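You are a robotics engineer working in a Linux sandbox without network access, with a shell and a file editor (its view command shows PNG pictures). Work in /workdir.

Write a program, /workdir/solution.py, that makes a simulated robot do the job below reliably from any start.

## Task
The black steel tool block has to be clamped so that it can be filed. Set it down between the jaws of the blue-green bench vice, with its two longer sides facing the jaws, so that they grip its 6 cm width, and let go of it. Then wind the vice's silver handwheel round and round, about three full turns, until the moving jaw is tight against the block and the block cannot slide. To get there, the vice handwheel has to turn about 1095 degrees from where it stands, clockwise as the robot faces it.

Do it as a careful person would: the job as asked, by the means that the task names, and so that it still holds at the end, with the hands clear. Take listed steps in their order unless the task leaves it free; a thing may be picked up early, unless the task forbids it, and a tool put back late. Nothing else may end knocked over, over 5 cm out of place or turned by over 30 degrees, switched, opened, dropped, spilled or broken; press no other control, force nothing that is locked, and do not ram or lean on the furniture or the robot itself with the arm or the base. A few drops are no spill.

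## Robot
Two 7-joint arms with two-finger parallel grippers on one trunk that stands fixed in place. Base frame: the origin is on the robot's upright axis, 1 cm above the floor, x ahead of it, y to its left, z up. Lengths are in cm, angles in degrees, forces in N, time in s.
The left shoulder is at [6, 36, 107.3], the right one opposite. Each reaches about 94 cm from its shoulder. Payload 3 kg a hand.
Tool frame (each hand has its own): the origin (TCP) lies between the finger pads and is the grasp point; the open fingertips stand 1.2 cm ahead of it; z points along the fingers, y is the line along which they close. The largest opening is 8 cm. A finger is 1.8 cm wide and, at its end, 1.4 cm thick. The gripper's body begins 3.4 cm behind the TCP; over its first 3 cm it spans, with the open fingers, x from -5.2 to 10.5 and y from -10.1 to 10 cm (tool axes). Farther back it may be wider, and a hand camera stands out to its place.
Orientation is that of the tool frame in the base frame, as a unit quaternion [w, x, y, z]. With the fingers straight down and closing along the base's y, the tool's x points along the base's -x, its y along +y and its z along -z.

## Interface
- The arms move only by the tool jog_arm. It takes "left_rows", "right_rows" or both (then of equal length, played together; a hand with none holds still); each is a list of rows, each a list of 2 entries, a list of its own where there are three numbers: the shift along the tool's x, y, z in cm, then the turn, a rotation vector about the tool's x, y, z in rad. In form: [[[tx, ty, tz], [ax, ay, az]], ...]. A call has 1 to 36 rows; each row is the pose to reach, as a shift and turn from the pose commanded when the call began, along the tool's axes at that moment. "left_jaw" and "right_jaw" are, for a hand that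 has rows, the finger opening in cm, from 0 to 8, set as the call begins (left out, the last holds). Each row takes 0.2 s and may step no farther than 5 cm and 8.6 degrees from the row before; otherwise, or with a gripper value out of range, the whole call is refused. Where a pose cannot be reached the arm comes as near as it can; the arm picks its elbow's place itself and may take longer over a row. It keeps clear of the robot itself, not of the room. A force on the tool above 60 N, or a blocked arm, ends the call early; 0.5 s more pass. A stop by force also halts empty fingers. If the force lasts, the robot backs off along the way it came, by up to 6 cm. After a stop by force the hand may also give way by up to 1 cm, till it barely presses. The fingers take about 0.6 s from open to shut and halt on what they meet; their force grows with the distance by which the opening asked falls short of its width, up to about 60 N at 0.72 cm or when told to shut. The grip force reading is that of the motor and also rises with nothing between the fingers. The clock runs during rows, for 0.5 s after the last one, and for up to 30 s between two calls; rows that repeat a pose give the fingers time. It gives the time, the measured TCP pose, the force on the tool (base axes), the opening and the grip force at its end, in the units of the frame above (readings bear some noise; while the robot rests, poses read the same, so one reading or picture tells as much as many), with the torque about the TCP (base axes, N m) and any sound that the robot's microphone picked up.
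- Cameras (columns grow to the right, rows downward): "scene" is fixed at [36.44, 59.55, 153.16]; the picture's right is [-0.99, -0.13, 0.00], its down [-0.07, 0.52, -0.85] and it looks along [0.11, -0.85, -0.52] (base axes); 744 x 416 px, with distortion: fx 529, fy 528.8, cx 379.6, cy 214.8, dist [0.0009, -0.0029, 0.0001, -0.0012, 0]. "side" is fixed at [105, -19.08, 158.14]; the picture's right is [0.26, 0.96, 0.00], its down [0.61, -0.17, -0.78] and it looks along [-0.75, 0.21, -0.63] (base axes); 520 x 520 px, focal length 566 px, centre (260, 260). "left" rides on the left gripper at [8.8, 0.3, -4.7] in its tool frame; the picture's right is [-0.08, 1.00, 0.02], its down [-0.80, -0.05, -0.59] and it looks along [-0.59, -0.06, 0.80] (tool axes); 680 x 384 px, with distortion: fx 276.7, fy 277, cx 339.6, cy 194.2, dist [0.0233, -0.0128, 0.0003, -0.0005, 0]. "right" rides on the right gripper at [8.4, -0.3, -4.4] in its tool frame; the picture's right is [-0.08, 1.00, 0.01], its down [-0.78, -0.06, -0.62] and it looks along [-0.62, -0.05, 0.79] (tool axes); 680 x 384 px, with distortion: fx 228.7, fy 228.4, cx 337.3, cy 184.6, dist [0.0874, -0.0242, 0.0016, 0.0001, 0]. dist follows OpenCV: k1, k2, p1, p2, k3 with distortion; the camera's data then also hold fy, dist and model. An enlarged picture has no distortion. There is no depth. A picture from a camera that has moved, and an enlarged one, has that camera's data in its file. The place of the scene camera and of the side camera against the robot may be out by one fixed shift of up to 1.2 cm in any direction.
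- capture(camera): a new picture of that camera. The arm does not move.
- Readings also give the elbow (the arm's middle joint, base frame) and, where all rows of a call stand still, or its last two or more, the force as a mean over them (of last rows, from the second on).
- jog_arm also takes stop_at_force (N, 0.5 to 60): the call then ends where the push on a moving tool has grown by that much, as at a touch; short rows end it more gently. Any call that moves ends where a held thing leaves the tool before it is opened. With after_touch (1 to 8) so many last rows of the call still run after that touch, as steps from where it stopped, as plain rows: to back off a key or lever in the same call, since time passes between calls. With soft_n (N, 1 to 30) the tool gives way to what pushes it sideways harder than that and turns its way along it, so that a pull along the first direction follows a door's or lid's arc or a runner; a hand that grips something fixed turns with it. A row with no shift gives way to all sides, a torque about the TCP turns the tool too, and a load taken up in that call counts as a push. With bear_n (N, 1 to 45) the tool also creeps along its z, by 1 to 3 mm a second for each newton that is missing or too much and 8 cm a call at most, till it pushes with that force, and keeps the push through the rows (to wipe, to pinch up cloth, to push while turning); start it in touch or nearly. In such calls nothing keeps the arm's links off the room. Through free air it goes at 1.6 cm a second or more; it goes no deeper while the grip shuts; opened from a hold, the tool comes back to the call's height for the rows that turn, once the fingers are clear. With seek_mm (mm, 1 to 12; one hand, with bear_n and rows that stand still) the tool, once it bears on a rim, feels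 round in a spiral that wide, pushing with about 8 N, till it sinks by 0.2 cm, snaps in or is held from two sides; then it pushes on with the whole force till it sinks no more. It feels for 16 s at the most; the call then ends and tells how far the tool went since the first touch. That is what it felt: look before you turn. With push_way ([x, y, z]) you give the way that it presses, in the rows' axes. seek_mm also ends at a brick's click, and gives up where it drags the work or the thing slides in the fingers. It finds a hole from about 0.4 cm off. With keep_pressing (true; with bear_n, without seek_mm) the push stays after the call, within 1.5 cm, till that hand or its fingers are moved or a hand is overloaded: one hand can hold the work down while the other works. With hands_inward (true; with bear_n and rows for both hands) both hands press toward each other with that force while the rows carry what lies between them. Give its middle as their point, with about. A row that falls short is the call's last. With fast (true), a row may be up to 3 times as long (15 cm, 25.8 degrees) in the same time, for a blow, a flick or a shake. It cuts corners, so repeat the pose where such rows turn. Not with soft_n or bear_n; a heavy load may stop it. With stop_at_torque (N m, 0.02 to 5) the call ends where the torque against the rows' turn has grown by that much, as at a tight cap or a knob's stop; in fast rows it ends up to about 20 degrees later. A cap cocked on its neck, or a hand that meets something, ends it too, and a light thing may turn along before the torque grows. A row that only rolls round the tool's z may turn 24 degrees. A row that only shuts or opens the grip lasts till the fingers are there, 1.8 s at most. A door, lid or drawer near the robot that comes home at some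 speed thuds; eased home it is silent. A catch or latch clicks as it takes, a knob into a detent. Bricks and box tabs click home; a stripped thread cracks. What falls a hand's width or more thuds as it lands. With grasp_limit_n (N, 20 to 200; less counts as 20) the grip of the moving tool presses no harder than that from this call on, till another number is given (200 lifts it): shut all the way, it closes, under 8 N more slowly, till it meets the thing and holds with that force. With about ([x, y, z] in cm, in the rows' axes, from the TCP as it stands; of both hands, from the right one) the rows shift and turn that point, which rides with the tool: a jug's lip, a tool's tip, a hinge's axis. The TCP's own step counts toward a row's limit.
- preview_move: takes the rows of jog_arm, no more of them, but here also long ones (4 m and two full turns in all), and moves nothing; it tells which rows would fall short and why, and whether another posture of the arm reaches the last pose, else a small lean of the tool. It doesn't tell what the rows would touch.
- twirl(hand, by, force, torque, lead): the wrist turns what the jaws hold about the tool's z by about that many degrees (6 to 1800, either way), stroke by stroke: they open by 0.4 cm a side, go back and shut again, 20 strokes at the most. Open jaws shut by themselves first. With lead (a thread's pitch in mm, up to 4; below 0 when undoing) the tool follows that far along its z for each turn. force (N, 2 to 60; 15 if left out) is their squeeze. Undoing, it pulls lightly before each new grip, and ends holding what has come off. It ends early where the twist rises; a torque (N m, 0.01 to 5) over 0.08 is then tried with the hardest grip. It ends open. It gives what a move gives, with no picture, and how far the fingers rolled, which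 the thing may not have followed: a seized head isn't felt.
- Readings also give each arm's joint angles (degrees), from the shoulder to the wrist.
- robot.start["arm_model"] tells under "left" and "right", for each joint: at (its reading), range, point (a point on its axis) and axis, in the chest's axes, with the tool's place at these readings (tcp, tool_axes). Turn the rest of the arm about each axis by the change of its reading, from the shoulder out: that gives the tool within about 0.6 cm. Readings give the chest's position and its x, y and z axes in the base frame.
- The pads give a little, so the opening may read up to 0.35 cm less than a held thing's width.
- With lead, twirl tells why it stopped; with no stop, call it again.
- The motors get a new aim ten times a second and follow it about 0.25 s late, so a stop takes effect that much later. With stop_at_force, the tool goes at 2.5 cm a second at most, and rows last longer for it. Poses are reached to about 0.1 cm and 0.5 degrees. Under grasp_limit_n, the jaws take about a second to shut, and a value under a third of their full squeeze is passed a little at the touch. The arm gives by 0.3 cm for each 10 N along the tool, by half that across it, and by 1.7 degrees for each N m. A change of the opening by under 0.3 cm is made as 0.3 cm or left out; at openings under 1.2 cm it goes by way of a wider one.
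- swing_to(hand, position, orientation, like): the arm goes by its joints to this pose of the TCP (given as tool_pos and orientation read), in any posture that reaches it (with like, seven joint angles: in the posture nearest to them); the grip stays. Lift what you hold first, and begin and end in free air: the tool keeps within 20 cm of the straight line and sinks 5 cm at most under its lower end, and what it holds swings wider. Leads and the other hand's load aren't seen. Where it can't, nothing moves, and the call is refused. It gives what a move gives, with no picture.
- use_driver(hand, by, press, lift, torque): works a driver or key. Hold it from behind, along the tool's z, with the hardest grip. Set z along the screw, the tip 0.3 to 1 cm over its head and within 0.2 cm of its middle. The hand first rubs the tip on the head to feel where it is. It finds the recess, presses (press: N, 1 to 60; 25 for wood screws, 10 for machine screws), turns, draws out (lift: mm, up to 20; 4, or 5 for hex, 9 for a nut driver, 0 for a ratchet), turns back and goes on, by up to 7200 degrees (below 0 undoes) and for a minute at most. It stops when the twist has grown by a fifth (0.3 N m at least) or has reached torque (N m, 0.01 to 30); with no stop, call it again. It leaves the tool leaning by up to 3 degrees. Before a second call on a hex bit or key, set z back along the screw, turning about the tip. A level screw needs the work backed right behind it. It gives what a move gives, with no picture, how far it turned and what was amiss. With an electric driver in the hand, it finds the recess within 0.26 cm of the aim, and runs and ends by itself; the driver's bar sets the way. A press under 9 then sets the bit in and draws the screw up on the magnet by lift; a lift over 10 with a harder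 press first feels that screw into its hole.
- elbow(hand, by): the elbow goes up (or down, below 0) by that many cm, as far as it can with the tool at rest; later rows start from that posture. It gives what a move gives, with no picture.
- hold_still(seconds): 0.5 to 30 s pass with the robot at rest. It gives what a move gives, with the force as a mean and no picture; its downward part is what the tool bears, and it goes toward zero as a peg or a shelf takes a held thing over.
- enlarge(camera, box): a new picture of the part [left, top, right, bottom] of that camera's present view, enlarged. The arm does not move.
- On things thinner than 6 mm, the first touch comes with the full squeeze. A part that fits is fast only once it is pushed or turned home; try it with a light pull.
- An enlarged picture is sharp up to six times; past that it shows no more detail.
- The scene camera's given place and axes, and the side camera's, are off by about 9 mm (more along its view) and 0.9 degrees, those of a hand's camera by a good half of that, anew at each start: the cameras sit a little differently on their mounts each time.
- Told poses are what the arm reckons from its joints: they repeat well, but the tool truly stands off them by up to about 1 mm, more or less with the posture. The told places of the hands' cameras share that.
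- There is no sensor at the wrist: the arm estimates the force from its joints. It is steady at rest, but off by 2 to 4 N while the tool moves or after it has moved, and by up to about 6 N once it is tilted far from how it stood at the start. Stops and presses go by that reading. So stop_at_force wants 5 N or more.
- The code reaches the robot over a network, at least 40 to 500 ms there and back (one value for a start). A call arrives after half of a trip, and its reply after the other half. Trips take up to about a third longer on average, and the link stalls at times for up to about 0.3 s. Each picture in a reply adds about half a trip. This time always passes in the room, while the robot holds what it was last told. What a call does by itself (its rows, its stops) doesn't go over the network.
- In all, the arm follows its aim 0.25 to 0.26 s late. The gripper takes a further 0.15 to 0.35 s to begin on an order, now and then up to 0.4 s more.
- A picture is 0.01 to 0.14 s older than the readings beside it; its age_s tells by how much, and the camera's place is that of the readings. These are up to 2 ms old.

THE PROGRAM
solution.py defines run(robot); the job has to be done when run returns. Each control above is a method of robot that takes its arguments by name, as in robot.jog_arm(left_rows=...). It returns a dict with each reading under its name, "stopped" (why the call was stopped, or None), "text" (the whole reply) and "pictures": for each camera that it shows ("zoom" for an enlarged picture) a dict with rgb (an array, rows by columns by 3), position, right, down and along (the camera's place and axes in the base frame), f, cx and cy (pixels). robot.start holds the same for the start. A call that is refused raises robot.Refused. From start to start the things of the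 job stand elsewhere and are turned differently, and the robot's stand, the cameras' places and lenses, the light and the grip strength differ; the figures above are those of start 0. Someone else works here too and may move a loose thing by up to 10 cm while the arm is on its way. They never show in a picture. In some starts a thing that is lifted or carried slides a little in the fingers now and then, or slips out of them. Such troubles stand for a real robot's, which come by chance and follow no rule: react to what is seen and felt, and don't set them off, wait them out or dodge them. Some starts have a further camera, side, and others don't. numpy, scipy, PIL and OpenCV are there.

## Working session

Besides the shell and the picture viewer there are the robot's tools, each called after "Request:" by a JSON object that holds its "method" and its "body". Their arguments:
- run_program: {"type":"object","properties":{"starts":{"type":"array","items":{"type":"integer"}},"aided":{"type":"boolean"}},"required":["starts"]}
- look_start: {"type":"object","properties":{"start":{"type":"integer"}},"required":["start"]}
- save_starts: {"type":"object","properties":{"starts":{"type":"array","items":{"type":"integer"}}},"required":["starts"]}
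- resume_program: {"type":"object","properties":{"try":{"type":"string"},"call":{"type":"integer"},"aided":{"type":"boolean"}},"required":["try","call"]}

Start 0 reads:
t: 0.0
left_tool_pos: [56.47, 16.12, 132.1]
left_orientation: [0.0, 0.0, 1.0, 0.0]
left_force: [0.0, 0.0, 0.0]
left_moment: [0.0, 0.0, 0.0]
left_gripper_width: 8.0
left_gripper_force: 0.0
left_joint angles: [16.7, 1.0, 4.8, 80.2, -0.1, 98.9, 21.6]
left_elbow: [14.2, 32.79, 138.81]
right_tool_pos: [51.6, -25.75, 127.33]
right_orientation: [0.0, 0.0, 1.0, 0.0]
right_force: [0.0, 0.0, 0.0]
right_moment: [0.0, 0.0, 0.0]
right_gripper_width: 8.0
right_gripper_force: 0.0
right_joint angles: [5.8, -15.7, 5.7, 105.9, 1.5, 89.7, 11.3]
right_elbow: [5.3, -35.31, 139.9]
chest position: [0.0, -0.0, 107.29]
chest axes: [[1.0, 0.0003, 0.0], [-0.0003, 1.0, 0.0], [0.0, 0.0, 1.0]]
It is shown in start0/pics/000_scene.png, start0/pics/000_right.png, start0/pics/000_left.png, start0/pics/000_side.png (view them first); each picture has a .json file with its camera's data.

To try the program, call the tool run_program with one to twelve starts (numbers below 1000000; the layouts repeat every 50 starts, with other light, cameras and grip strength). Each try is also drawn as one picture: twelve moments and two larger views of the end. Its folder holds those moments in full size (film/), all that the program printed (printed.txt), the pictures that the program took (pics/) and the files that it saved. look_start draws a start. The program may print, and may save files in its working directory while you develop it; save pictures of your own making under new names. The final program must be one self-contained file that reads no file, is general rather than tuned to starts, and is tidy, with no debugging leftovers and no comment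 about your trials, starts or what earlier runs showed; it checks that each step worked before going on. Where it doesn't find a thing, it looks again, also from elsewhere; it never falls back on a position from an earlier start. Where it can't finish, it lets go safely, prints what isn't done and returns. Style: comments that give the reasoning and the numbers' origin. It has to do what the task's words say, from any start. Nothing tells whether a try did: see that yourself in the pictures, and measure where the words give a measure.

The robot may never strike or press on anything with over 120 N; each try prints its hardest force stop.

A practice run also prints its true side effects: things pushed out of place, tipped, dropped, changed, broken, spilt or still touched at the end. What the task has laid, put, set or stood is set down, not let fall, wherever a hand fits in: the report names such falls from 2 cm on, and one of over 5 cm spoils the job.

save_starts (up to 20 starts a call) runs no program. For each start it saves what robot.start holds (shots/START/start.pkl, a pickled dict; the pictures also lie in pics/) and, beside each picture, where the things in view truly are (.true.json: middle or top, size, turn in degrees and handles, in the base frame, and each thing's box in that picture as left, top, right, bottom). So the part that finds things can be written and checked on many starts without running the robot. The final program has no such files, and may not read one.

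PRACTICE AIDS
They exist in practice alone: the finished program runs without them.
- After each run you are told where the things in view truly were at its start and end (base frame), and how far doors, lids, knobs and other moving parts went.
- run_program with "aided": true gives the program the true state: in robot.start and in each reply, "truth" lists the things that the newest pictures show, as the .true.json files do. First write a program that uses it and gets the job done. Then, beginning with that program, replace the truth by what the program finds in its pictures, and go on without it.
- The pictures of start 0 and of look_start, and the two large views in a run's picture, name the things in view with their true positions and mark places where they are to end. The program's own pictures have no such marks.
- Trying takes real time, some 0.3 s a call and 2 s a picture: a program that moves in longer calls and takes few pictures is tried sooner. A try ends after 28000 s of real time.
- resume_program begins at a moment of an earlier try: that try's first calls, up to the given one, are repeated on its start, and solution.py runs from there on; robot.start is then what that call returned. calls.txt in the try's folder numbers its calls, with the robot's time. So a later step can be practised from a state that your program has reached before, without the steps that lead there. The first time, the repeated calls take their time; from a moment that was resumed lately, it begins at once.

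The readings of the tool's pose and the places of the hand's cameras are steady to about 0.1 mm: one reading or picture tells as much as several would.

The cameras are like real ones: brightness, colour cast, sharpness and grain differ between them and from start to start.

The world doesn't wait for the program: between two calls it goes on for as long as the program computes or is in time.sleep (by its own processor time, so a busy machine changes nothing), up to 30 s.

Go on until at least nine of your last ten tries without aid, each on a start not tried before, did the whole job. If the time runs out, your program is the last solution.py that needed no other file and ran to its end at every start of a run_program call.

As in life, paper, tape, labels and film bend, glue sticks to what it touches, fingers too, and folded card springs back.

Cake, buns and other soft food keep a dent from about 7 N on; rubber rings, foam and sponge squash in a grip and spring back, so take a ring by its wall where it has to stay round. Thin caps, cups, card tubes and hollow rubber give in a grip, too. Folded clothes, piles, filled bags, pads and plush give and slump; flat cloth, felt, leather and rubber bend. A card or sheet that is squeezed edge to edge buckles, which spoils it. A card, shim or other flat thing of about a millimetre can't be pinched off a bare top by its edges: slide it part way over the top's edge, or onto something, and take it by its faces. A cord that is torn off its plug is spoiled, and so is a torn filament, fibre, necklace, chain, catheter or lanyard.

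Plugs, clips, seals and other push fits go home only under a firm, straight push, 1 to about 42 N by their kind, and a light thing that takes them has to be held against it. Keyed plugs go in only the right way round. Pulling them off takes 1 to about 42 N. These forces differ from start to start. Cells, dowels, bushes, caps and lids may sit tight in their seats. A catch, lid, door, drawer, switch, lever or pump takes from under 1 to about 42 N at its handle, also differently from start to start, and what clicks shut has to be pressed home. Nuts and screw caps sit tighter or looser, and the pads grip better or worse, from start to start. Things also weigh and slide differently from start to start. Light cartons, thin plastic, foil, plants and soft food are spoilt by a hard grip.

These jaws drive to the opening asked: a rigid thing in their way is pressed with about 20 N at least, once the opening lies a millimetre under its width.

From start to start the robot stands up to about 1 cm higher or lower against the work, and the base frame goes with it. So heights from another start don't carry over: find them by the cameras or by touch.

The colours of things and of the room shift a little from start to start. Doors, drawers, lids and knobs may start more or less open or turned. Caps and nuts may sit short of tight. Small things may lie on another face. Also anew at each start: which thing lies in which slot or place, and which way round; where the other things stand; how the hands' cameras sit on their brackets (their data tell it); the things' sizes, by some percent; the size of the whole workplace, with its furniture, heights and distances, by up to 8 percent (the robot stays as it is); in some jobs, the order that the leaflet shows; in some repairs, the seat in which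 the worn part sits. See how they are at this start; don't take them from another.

```bash
cd /workdir; ls -laR . | head -50; cat start0/pics/*.json; nproc; python3 -c "import cv2,scipy,numpy;print(cv2.__version__,scipy.__version__,numpy.__version__)"
```

```text
.:
total 16
drwxr-xr-x  4 agent agent 4096 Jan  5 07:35 .
drwxr-xr-x 22 root  root  4096 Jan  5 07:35 ..
drwxr-xr-x  2 agent agent 4096 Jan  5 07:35 pics
drwxr-xr-x  3 agent agent 4096 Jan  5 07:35 start0

./pics:
total 8
drwxr-xr-x 2 agent agent 4096 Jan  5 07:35 .
drwxr-xr-x 4 agent agent 4096 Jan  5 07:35 ..

./start0:
total 12
drwxr-xr-x 3 agent agent 4096 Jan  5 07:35 .
drwxr-xr-x 4 agent agent 4096 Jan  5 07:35 ..
drwxr-xr-x 2 agent agent 4096 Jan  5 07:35 pics

./start0/pics:
total 1436
drwxr-xr-x 2 agent agent   4096 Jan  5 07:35 .
drwxr-xr-x 3 agent agent   4096 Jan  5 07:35 ..
-rw-r--r-- 1 agent agent    276 Jan  1  1970 000_left.json
-rw-r--r-- 1 agent agent 320476 Jan  1  1970 000_left.png
-rw-r--r-- 1 agent agent    276 Jan  1  1970 000_right.json
-rw-r--r-- 1 agent agent 315692 Jan  1  1970 000_right.png
-rw-r--r-- 1 agent agent    276 Jan  1  1970 000_scene.json
-rw-r--r-- 1 agent agent 437977 Jan  1  1970 000_scene.png
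-rw-r--r-- 1 agent agent    195 Jan  1  1970 000_side.json
-rw-r--r-- 1 agent agent 363934 Jan  1  1970 000_side.png
{"position": [47.6, 16.35, 136.92], "right": [0.0802, 0.9966, -0.0179], "down": [0.8021, -0.0538, 0.5948], "along": [0.5918, -0.0621, -0.8037], "f": 276.7, "cx": 339.6, "cy": 194.2, "fy": 277.0, "dist": [0.0233, -0.0128, 0.0003, -0.0005, 0], "model": "radial", "age_s": 0.022}{"position": [43.29, -26.11, 131.84], "right": [0.0769, 0.997, -0.0085], "down": [0.7826, -0.0552, 0.6201], "along": [0.6177, -0.0544, -0.7845], "f": 228.7, "cx": 337.3, "cy": 184.6, "fy": 228.4, "dist": [0.0874, -0.0242, 0.0016, 0.0001, 0], "model": "radial", "age_s": 0.039}{"position": [36.44, 59.55, 153.16], "right": [-0.9916, -0.1296, 0.0], "down": [-0.0678, 0.5187, -0.8523], "along": [0.1104, -0.8451, -0.5231], "f": 529.0, "cx": 379.6, "cy": 214.8, "fy": 528.8, "dist": [0.0009, -0.0029, 0.0001, -0.0012, 0], "model": "radial", "age_s": 0.081}{"position": [105.0, -19.08, 158.14], "right": [0.2644, 0.9644, 0.0], "down": [0.606, -0.1661, -0.7779], "along": [-0.7502, 0.2057, -0.6284], "f": 566.4, "cx": 260.0, "cy": 260.0, "age_s": 0.099}2
4.12.0 1.16.1 2.3.5
```

View /workdir/start0/pics/000_scene.png

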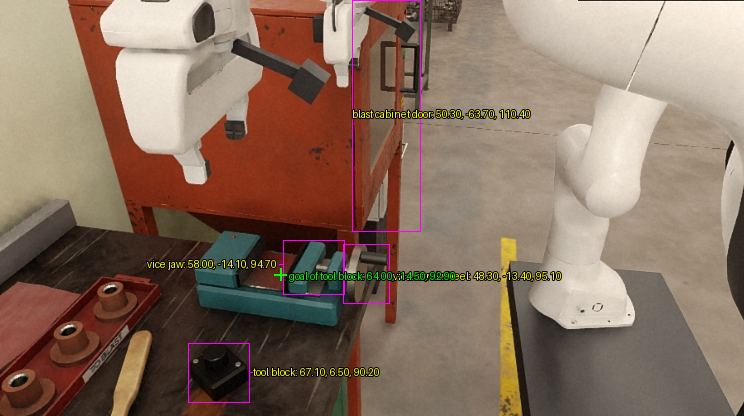

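View /workdir/start0/pics/000_right.png

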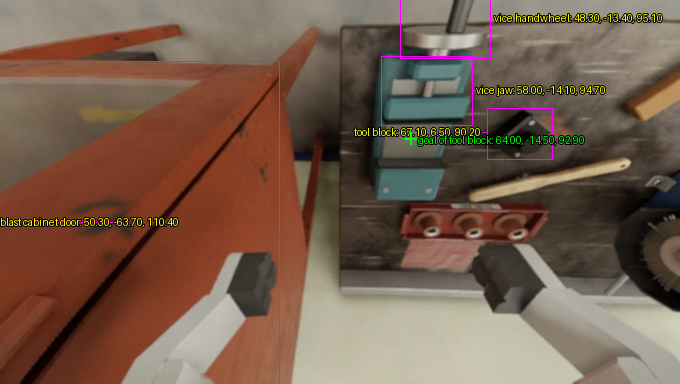

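View /workdir/start0/pics/000_left.png

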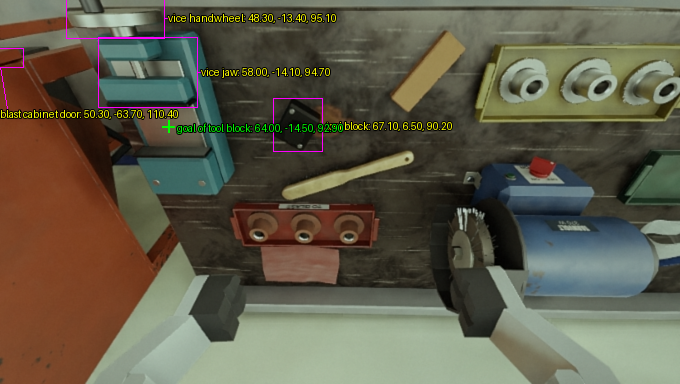

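View /workdir/start0/pics/000_side.png

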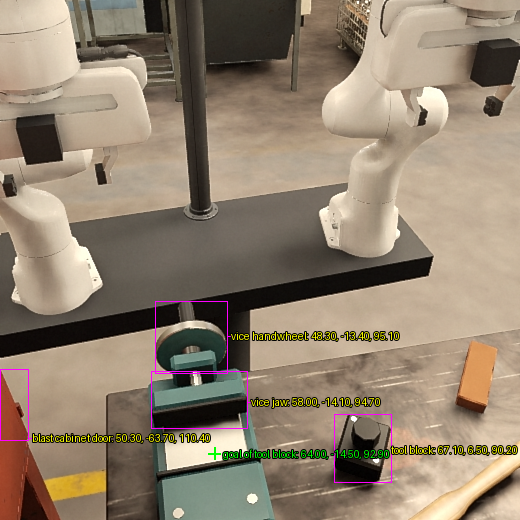

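Request:
{"method": "save_starts", "body": {"starts": [0,1,2,3,4,5,6,7,8,9,10,11,12,13,14,15,16,17,18,19]}}

```text
shots/0: start.pkl, pics/000_scene.true.json, pics/000_right.true.json, pics/000_left.true.json, pics/000_side.true.json
shots/1: start.pkl, pics/000_scene.true.json, pics/000_right.true.json, pics/000_left.true.json, pics/000_side.true.json
shots/2: start.pkl, pics/000_scene.true.json, pics/000_right.true.json, pics/000_left.true.json, pics/000_side.true.json
shots/3: start.pkl, pics/000_scene.true.json, pics/000_right.true.json, pics/000_left.true.json, pics/000_side.true.json
shots/4: start.pkl, pics/000_scene.true.json, pics/000_right.true.json, pics/000_left.true.json, pics/000_side.true.json
shots/5: start.pkl, pics/000_scene.true.json, pics/000_right.true.json, pics/000_left.true.json, pics/000_side.true.json
shots/6: start.pkl, pics/000_scene.true.json, pics/000_right.true.json, pics/000_left.true.json, pics/000_side.true.json
shots/7: start.pkl, pics/000_scene.true.json, pics/000_right.true.json, pics/000_left.true.json, pics/000_side.true.json
shots/8: start.pkl, pics/000_scene.true.json, pics/000_right.true.json, pics/000_left.true.json, pics/000_side.true.json
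shots/9: start.pkl, pics/000_scene.true.json, pics/000_right.true.json, pics/000_left.true.json, pics/000_side.true.json
shots/10: start.pkl, pics/000_scene.true.json, pics/000_right.true.json, pics/000_left.true.json, pics/000_side.true.json
shots/11: start.pkl, pics/000_scene.true.json, pics/000_right.true.json, pics/000_left.true.json, pics/000_side.true.json
shots/12: start.pkl, pics/000_scene.true.json, pics/000_right.true.json, pics/000_left.true.json, pics/000_side.true.json
shots/13: start.pkl, pics/000_scene.true.json, pics/000_right.true.json, pics/000_left.true.json, pics/000_side.true.json
shots/14: start.pkl, pics/000_scene.true.json, pics/000_right.true.json, pics/000_left.true.json, pics/000_side.true.json
shots/15: start.pkl, pics/000_scene.true.json, pics/000_right.true.json, pics/000_left.true.json, pics/000_side.true.json
shots/16: start.pkl, pics/000_scene.true.json, pics/000_right.true.json, pics/000_left.true.json, pics/000_side.true.json
shots/17: start.pkl, pics/000_scene.true.json, pics/000_right.true.json, pics/000_left.true.json, pics/000_side.true.json
shots/18: start.pkl, pics/000_scene.true.json, pics/000_right.true.json, pics/000_left.true.json, pics/000_side.true.json
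shots/19: start.pkl, pics/000_scene.true.json, pics/000_right.true.json, pics/000_left.true.json, pics/000_side.true.json
```

```bash
cd /workdir; ls shots/0 shots/0/pics; for f in shots/0/pics/*.true.json; do echo $f; cat $f; echo; done; python3 -c "
import pickle
s=pickle.load(open('shots/0/start.pkl','rb'))
for k,v in s.items():
    if k=='pictures':
        for c,p in v.items(): print(c,{a:(b if a!='rgb' else b.shape) for a,b in p.items()})
    else: print(k,repr(v))
"
```

```text
shots/0:
pics
start.pkl

shots/0/pics:
000_left.json
000_left.png
000_left.true.json
000_right.json
000_right.png
000_right.true.json
000_scene.json
000_scene.png
000_scene.true.json
000_side.json
000_side.png
000_side.true.json
shots/0/pics/000_left.true.json
{"time_s": 0.0, "things": [{"name": "tool block", "centre": [67.1, 6.5, 90.2], "size": [7.3, 6.2, 6.2], "yaw": -36.0, "tilt": 0, "foot_top_z": [87.1, 93.3], "box": [273, 98, 322, 151]}, {"name": "vice jaws", "top": [64.0, -14.5, 92.9], "size": [10.4, 8.1], "yaw": -94.0}, {"name": "vice handwheel", "centre": [48.3, -13.4, 95.1], "handles": [[45.0, -13.1, 98.4]], "moves": "turns", "axis": [1.0, -0.07, 0.0], "pivot": [50.7, -13.6, 94.7], "now": 0.0, "shut_open": [0.0, 360.0], "box": [66, -5, 164, 38]}, {"name": "vice jaw", "centre": [58.0, -14.1, 94.7], "moves": "slides", "axis": [1.0, -0.07, 0.0], "now": 0.0, "shut_open": [-1.6, 2.6], "box": [98, 37, 197, 107]}, {"name": "blast cabinet door", "centre": [50.3, -63.7, 110.4], "handles": [[43.7, -85.0, 110.4]], "moves": "turns", "axis": [0.0, 0.0, -1.0], "pivot": [51.4, -37.7, 87.3], "now": 0.0, "shut_open": [0.0, 110.0], "box": [-9, 48, 23, 67]}]}
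shots/0/pics/000_right.true.json
{"time_s": 0.0, "things": [{"name": "tool block", "centre": [67.1, 6.5, 90.2], "size": [7.3, 6.2, 6.2], "yaw": -36.0, "tilt": 0, "foot_top_z": [87.1, 93.3], "box": [487, 108, 552, 159]}, {"name": "vice jaws", "top": [64.0, -14.5, 92.9], "size": [10.4, 8.1], "yaw": -94.0}, {"name": "vice handwheel", "centre": [48.3, -13.4, 95.1], "handles": [[45.0, -13.1, 98.4]], "moves": "turns", "axis": [1.0, -0.07, 0.0], "pivot": [50.7, -13.6, 94.7], "now": 0.0, "shut_open": [0.0, 360.0], "box": [400, -18, 490, 58]}, {"name": "vice jaw", "centre": [58.0, -14.1, 94.7], "moves": "slides", "axis": [1.0, -0.07, 0.0], "now": 0.0, "shut_open": [-1.6, 2.6], "box": [381, 56, 472, 125]}, {"name": "blast cabinet door", "centre": [50.3, -63.7, 110.4], "handles": [[43.7, -85.0, 110.4]], "moves": "turns", "axis": [0.0, 0.0, -1.0], "pivot": [51.4, -37.7, 87.3], "now": 0.0, "shut_open": [0.0, 110.0], "box": [-23, 61, 279, 387]}]}
shots/0/pics/000_scene.true.json
{"time_s": 0.0, "things": [{"name": "tool block", "centre": [67.1, 6.5, 90.2], "size": [7.3, 6.2, 6.2], "yaw": -36.0, "tilt": 0, "foot_top_z": [87.1, 93.3], "box": [188, 343, 249, 402]}, {"name": "vice jaws", "top": [64.0, -14.5, 92.9], "size": [10.4, 8.1], "yaw": -94.0}, {"name": "vice handwheel", "centre": [48.3, -13.4, 95.1], "handles": [[45.0, -13.1, 98.4]], "moves": "turns", "axis": [1.0, -0.07, 0.0], "pivot": [50.7, -13.6, 94.7], "now": 0.0, "shut_open": [0.0, 360.0], "box": [343, 244, 389, 303]}, {"name": "vice jaw", "centre": [58.0, -14.1, 94.7], "moves": "slides", "axis": [1.0, -0.07, 0.0], "now": 0.0, "shut_open": [-1.6, 2.6], "box": [283, 240, 344, 294]}, {"name": "blast cabinet door", "centre": [50.3, -63.7, 110.4], "handles": [[43.7, -85.0, 110.4]], "moves": "turns", "axis": [0.0, 0.0, -1.0], "pivot":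 [51.4, -37.7, 87.3], "now": 0.0, "shut_open": [0.0, 110.0], "box": [352, 0, 420, 231]}]}
shots/0/pics/000_side.true.json
{"time_s": 0.0, "things": [{"name": "tool block", "centre": [67.1, 6.5, 90.2], "size": [7.3, 6.2, 6.2], "yaw": -36.0, "tilt": 0, "foot_top_z": [87.1, 93.3], "box": [334, 414, 391, 482]}, {"name": "vice jaws", "top": [64.0, -14.5, 92.9], "size": [10.4, 8.1], "yaw": -94.0}, {"name": "vice handwheel", "centre": [48.3, -13.4, 95.1], "handles": [[45.0, -13.1, 98.4]], "moves": "turns", "axis": [1.0, -0.07, 0.0], "pivot": [50.7, -13.6, 94.7], "now": 0.0, "shut_open": [0.0, 360.0], "box": [155, 301, 227, 373]}, {"name": "vice jaw", "centre": [58.0, -14.1, 94.7], "moves": "slides", "axis": [1.0, -0.07, 0.0], "now": 0.0, "shut_open": [-1.6, 2.6], "box": [151, 371, 247, 428]}, {"name": "blast cabinet door", "centre": [50.3, -63.7, 110.4], "handles": [[43.7, -85.0, 110.4]], "moves": "turns", "axis": [0.0, 0.0, -1.0], "pivot": [51.4, -37.7, 87.3], "now": 0.0, "shut_open": [0.0, 110.0], "box": [0, 369, 28, 440]}]}
stopped None
text 't: 0.0\nleft_tool_pos: [56.47, 16.12, 132.1]\nleft_orientation: [0.0, 0.0, 1.0, 0.0]\nleft_force: [0.0, 0.0, 0.0]\nleft_moment: [0.0, 0.0, 0.0]\nleft_gripper_width: 8.0\nleft_gripper_force: 0.0\nleft_joint angles: [16.7, 1.0, 4.8, 80.2, -0.1, 98.9, 21.6]\nleft_elbow: [14.2, 32.79, 138.81]\nright_tool_pos: [51.6, -25.75, 127.33]\nright_orientation: [0.0, 0.0, 1.0, 0.0]\nright_force: [0.0, 0.0, 0.0]\nright_moment: [0.0, 0.0, 0.0]\nright_gripper_width: 8.0\nright_gripper_force: 0.0\nright_joint angles: [5.8, -15.7, 5.7, 105.9, 1.5, 89.7, 11.3]\nright_elbow: [5.3, -35.31, 139.9]\nchest position: [0.0, -0.0, 107.29]\nchest axes: [[1.0, 0.0003, 0.0], [-0.0003, 1.0, 0.0], [0.0, 0.0, 1.0]]'
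t 0.0
left_tool_pos [56.47, 16.12, 132.1]
left_orientation [0.0, 0.0, 1.0, 0.0]
left_force [0.0, 0.0, 0.0]
left_moment [0.0, 0.0, 0.0]
left_gripper_width 8.0
left_gripper_force 0.0
left_joint angles [16.7, 1.0, 4.8, 80.2, -0.1, 98.9, 21.6]
left_elbow [14.2, 32.79, 138.81]
right_tool_pos [51.6, -25.75, 127.33]
right_orientation [0.0, 0.0, 1.0, 0.0]
right_force [0.0, 0.0, 0.0]
right_moment [0.0, 0.0, 0.0]
right_gripper_width 8.0
right_gripper_force 0.0
right_joint angles [5.8, -15.7, 5.7, 105.9, 1.5, 89.7, 11.3]
right_elbow [5.3, -35.31, 139.9]
chest position [0.0, -0.0, 107.29]
chest axes [[1.0, 0.0003, 0.0], [-0.0003, 1.0, 0.0], [0.0, 0.0, 1.0]]
scene {'position': array([ 36.44,  59.55, 153.16]), 'right': array([-0.9916, -0.1296,  0.    ]), 'down': array([-0.0678,  0.5187, -0.8523]), 'along': array([ 0.1104, -0.8451, -0.5231]), 'f': 529.0, 'cx': 379.6, 'cy': 214.8, 'fy': 528.8, 'dist': array([ 0.0009, -0.0029,  0.0001, -0.0012,  0.    ]), 'model': 'radial', 'age_s': 0.081, 'rgb': (416, 744, 3)}
right {'position': array([ 43.29, -26.11, 131.84]), 'right': array([ 0.0769,  0.997 , -0.0085]), 'down': array([ 0.7826, -0.0552,  0.6201]), 'along': array([ 0.6177, -0.0544, -0.7845]), 'f': 228.7, 'cx': 337.3, 'cy': 184.6, 'fy': 228.4, 'dist': array([ 0.0874, -0.0242,  0.0016,  0.0001,  0.    ]), 'model': 'radial', 'age_s': 0.039, 'rgb': (384, 680, 3)}
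left {'position': array([ 47.6 ,  16.35, 136.92]), 'right': array([ 0.0802,  0.9966, -0.0179]), 'down': array([ 0.8021, -0.0538,  0.5948]), 'along': array([ 0.5918, -0.0621, -0.8037]), 'f': 276.7, 'cx': 339.6, 'cy': 194.2, 'fy': 277.0, 'dist': array([ 0.0233, -0.0128,  0.0003, -0.0005,  0.    ]), 'model': 'radial', 'age_s': 0.022, 'rgb': (384, 680, 3)}
side {'position': array([105.  , -19.08, 158.14]), 'right': array([0.2644, 0.9644, 0.    ]), 'down': array([ 0.606 , -0.1661, -0.7779]), 'along': array([-0.7502,  0.2057, -0.6284]), 'f': 566.4, 'cx': 260.0, 'cy': 260.0, 'age_s': 0.099, 'rgb': (520, 520, 3)}
arm_model {'left': {'at': [16.73, 0.95, 4.84, 80.23, -0.07, 98.86, 21.58], 'range': [[-164.0, 164.0], [-99.0, 99.0], [-164.0, 164.0], [6.0, 174.0], [-164.0, 164.0], [-33.0, 179.0], [-209.0, 119.0]], 'point': [[6.0, 36.0, 0.0], [6.0, 36.0, 0.0], [6.5, 35.85, 31.6], [14.17, 32.82, 31.46], [48.29, 19.35, 45.5], [48.29, 19.35, 45.5], [56.47, 16.12, 34.79]], 'axis': [[0.0, 0.0, -1.0], [0.2879, 0.9576, 0.0], [-0.0159, 0.0048, -0.9999], [0.3677, 0.93, -0.0014], [-0.919, 0.3631, -0.1533], [0.3675, 0.93, -0.0002], [0.0007, -0.0001, 1.0]], 'slides': [False, False, False, False, False, False, False], 'tcp': [56.46, 16.12, 24.79], 'tool_axes': [[-1.0, -0.0003, 0.0007], [-0.0003, 1.0, 0.0001], [-0.0007, 0.0001, -1.0]]}, 'right': {'at': [5.85, -15.69, 5.68, 105.87, 1.53, 89.7, 11.32], 'range': [[-164.0, 164.0], [-99.0, 99.0], [-164.0, 164.0], [6.0, 174.0], [-164.0, 164.0], [-33.0, 179.0], [-209.0, 119.0]], 'point': [[6.0, -36.0, 0.0], [6.0, -36.0, 0.0], [-2.5, -36.87, 30.42], [5.28, -35.25, 32.64], [42.93, -27.49, 40.72], [42.93, -27.49, 40.72], [51.56, -25.77, 30.03]], 'axis': [[0.0, 0.0, 1.0], [-0.1019, 0.9948, 0.0], [-0.269, -0.0276, 0.9628], [-0.1963, 0.9802, -0.0268], [0.9805, 0.1962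, -0.0044], [-0.1962, 0.9806, -0.0001], [0.0008, 0.0, -1.0]], 'slides': [False, False, False, False, False, False, False], 'tcp': [51.57, -25.77, 20.03], 'tool_axes': [[-1.0, 0.0, -0.0008], [0.0, 1.0, 0.0], [0.0008, 0.0, -1.0]]}}
```

Request:
{"method": "save_starts", "body": {"starts": [20,21,22,23,24,25,26,27,28,29,30,31,32,33,34,35,36,37,38,39]}}

```text
shots/20: start.pkl, pics/000_scene.true.json, pics/000_right.true.json, pics/000_left.true.json, pics/000_side.true.json
shots/21: start.pkl, pics/000_scene.true.json, pics/000_right.true.json, pics/000_left.true.json, pics/000_side.true.json
shots/22: start.pkl, pics/000_scene.true.json, pics/000_right.true.json, pics/000_left.true.json, pics/000_side.true.json
shots/23: start.pkl, pics/000_scene.true.json, pics/000_right.true.json, pics/000_left.true.json, pics/000_side.true.json
shots/24: start.pkl, pics/000_scene.true.json, pics/000_right.true.json, pics/000_left.true.json, pics/000_side.true.json
shots/25: start.pkl, pics/000_scene.true.json, pics/000_right.true.json, pics/000_left.true.json, pics/000_side.true.json
shots/26: start.pkl, pics/000_scene.true.json, pics/000_right.true.json, pics/000_left.true.json, pics/000_side.true.json
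shots/27: start.pkl, pics/000_scene.true.json, pics/000_right.true.json, pics/000_left.true.json, pics/000_side.true.json
shots/28: start.pkl, pics/000_scene.true.json, pics/000_right.true.json, pics/000_left.true.json, pics/000_side.true.json
shots/29: start.pkl, pics/000_scene.true.json, pics/000_right.true.json, pics/000_left.true.json, pics/000_side.true.json
shots/30: start.pkl, pics/000_scene.true.json, pics/000_right.true.json, pics/000_left.true.json, pics/000_side.true.json
shots/31: start.pkl, pics/000_scene.true.json, pics/000_right.true.json, pics/000_left.true.json, pics/000_side.true.json
shots/32: start.pkl, pics/000_scene.true.json, pics/000_right.true.json, pics/000_left.true.json, pics/000_side.true.json
shots/33: start.pkl, pics/000_scene.true.json, pics/000_right.true.json, pics/000_left.true.json, pics/000_side.true.json
shots/34: start.pkl, pics/000_scene.true.json, pics/000_right.true.json, pics/000_left.true.json, pics/000_side.true.json
shots/35: start.pkl, pics/000_scene.true.json, pics/000_right.true.json, pics/000_left.true.json, pics/000_side.true.json
shots/36: start.pkl, pics/000_scene.true.json, pics/000_right.true.json, pics/000_left.true.json, pics/000_side.true.json
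shots/37: start.pkl, pics/000_scene.true.json, pics/000_right.true.json, pics/000_left.true.json, pics/000_side.true.json
shots/38: start.pkl, pics/000_scene.true.json, pics/000_right.true.json, pics/000_left.true.json, pics/000_side.true.json
shots/39: start.pkl, pics/000_scene.true.json, pics/000_right.true.json, pics/000_left.true.json, pics/000_side.true.json
```

```bash
cd /workdir; cat > tab.py <<'E'
import pickle,json,glob,numpy as np
for i in range(40):
    s=pickle.load(open(f'shots/{i}/start.pkl','rb'))
    T={}
    for f in glob.glob(f'shots/{i}/pics/*.true.json'):
        for t in json.load(open(f))['things']: T[t['name']]=t
    b=T['tool block'];j=T['vice jaws'];h=T['vice handwheel'];m=T['vice jaw']
    hd=np.array(h['handles'][0])-h['pivot'];ax=np.array(h['axis'])
    print(i,'B',b['centre'],b['size'],b['yaw'],b['tilt'],b['foot_top_z'],'J',j['top'],j['size'],j['yaw'],'H',h['pivot'],np.round(hd,1),round(hd@ax,1),round(np.linalg.norm(hd-ax*(hd@ax)),2),h['now'],m['now'],m['shut_open'],list(s['pictures']) if len(s['pictures'])!=4 else '')
for i in range(40):
    s=pickle.load(open(f'shots/{i}/start.pkl','rb'))
    T={}
    for f in glob.glob(f'shots/{i}/pics/*.true.json'):
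        for t in json.load(open(f))['things']: T[t['name']]=t
    print(i,s['left_tool_pos'],s['right_tool_pos'],[ (c,p['position'].tolist(),p['f'],p['rgb'].shape[:2]) for c,p in s['pictures'].items() if c in('scene','side')],[ (p['f']) for c,p in s['pictures'].items() if c not in('scene','side')],[ (k,T[k].get('pivot')) for k in T if 'vice' not in k and 'block' not in k])
E
python3 tab.py
python3 -c "
from PIL import Image
import pickle
for cam in ['left','right','scene','side']:
    ims=[Image.fromarray(pickle.load(open(f'shots/{i}/start.pkl','rb'))['pictures'][cam]['rgb']) for i in range(1,13)]
    w,h=ims[0].size
    M=Image.new('RGB',(w*3,h*4))
    for k,im in enumerate(ims): M.paste(im,(k%3*w,k//3*h))
    M.save(f'/tmp/m_{cam}.png')
"
```

```text
0 B [67.1, 6.5, 90.2] [7.3, 6.2, 6.2] -36.0 0 [87.1, 93.3] J [64.0, -14.5, 92.9] [10.4, 8.1] -94.0 H [50.7, -13.6, 94.7] [-5.7  0.5  3.7] -5.7 3.7 0.0 0.0 [-1.6, 2.6] 
1 B [54.0, -3.2, 80.6] [6.5, 5.5, 5.5] 145.0 0 [77.9, 83.4] J [62.5, -20.2, 83.0] [9.2, 7.2] -93.0 H [50.6, -19.5, 84.6] [-5.   0.3  3.3] -5.0 3.3 0.0 0.0 [-1.4, 2.3] 
2 B [50.5, 55.8, 93.0] [7.5, 6.4, 6.4] 6.0 0 [89.8, 96.2] J [61.5, 42.3, 95.8] [10.7, 8.3] -44.0 H [52.0, 32.4, 97.6] [-4.  -4.3  3.9] -5.9 3.9 0.0 0.0 [-1.6, 2.7] 
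3 B [68.8, 17.1, 93.5] [7.4, 6.3, 6.3] -35.0 0 [90.3, 96.6] J [71.5, -4.1, 96.2] [10.5, 8.2] -84.0 H [58.1, -5.7, 98.0] [-5.8 -0.6  3.8] -5.8 3.8 0.0 0.0 [-1.6, 2.6] Traceback (most recent call last):
  File "/workdir/tab.py", line 7, in <module>
    b=T['tool block'];j=T['vice jaws'];h=T['vice handwheel'];m=T['vice jaw']
                                                               ~^^^^^^^^^^^^
KeyError: 'vice jaw'
```

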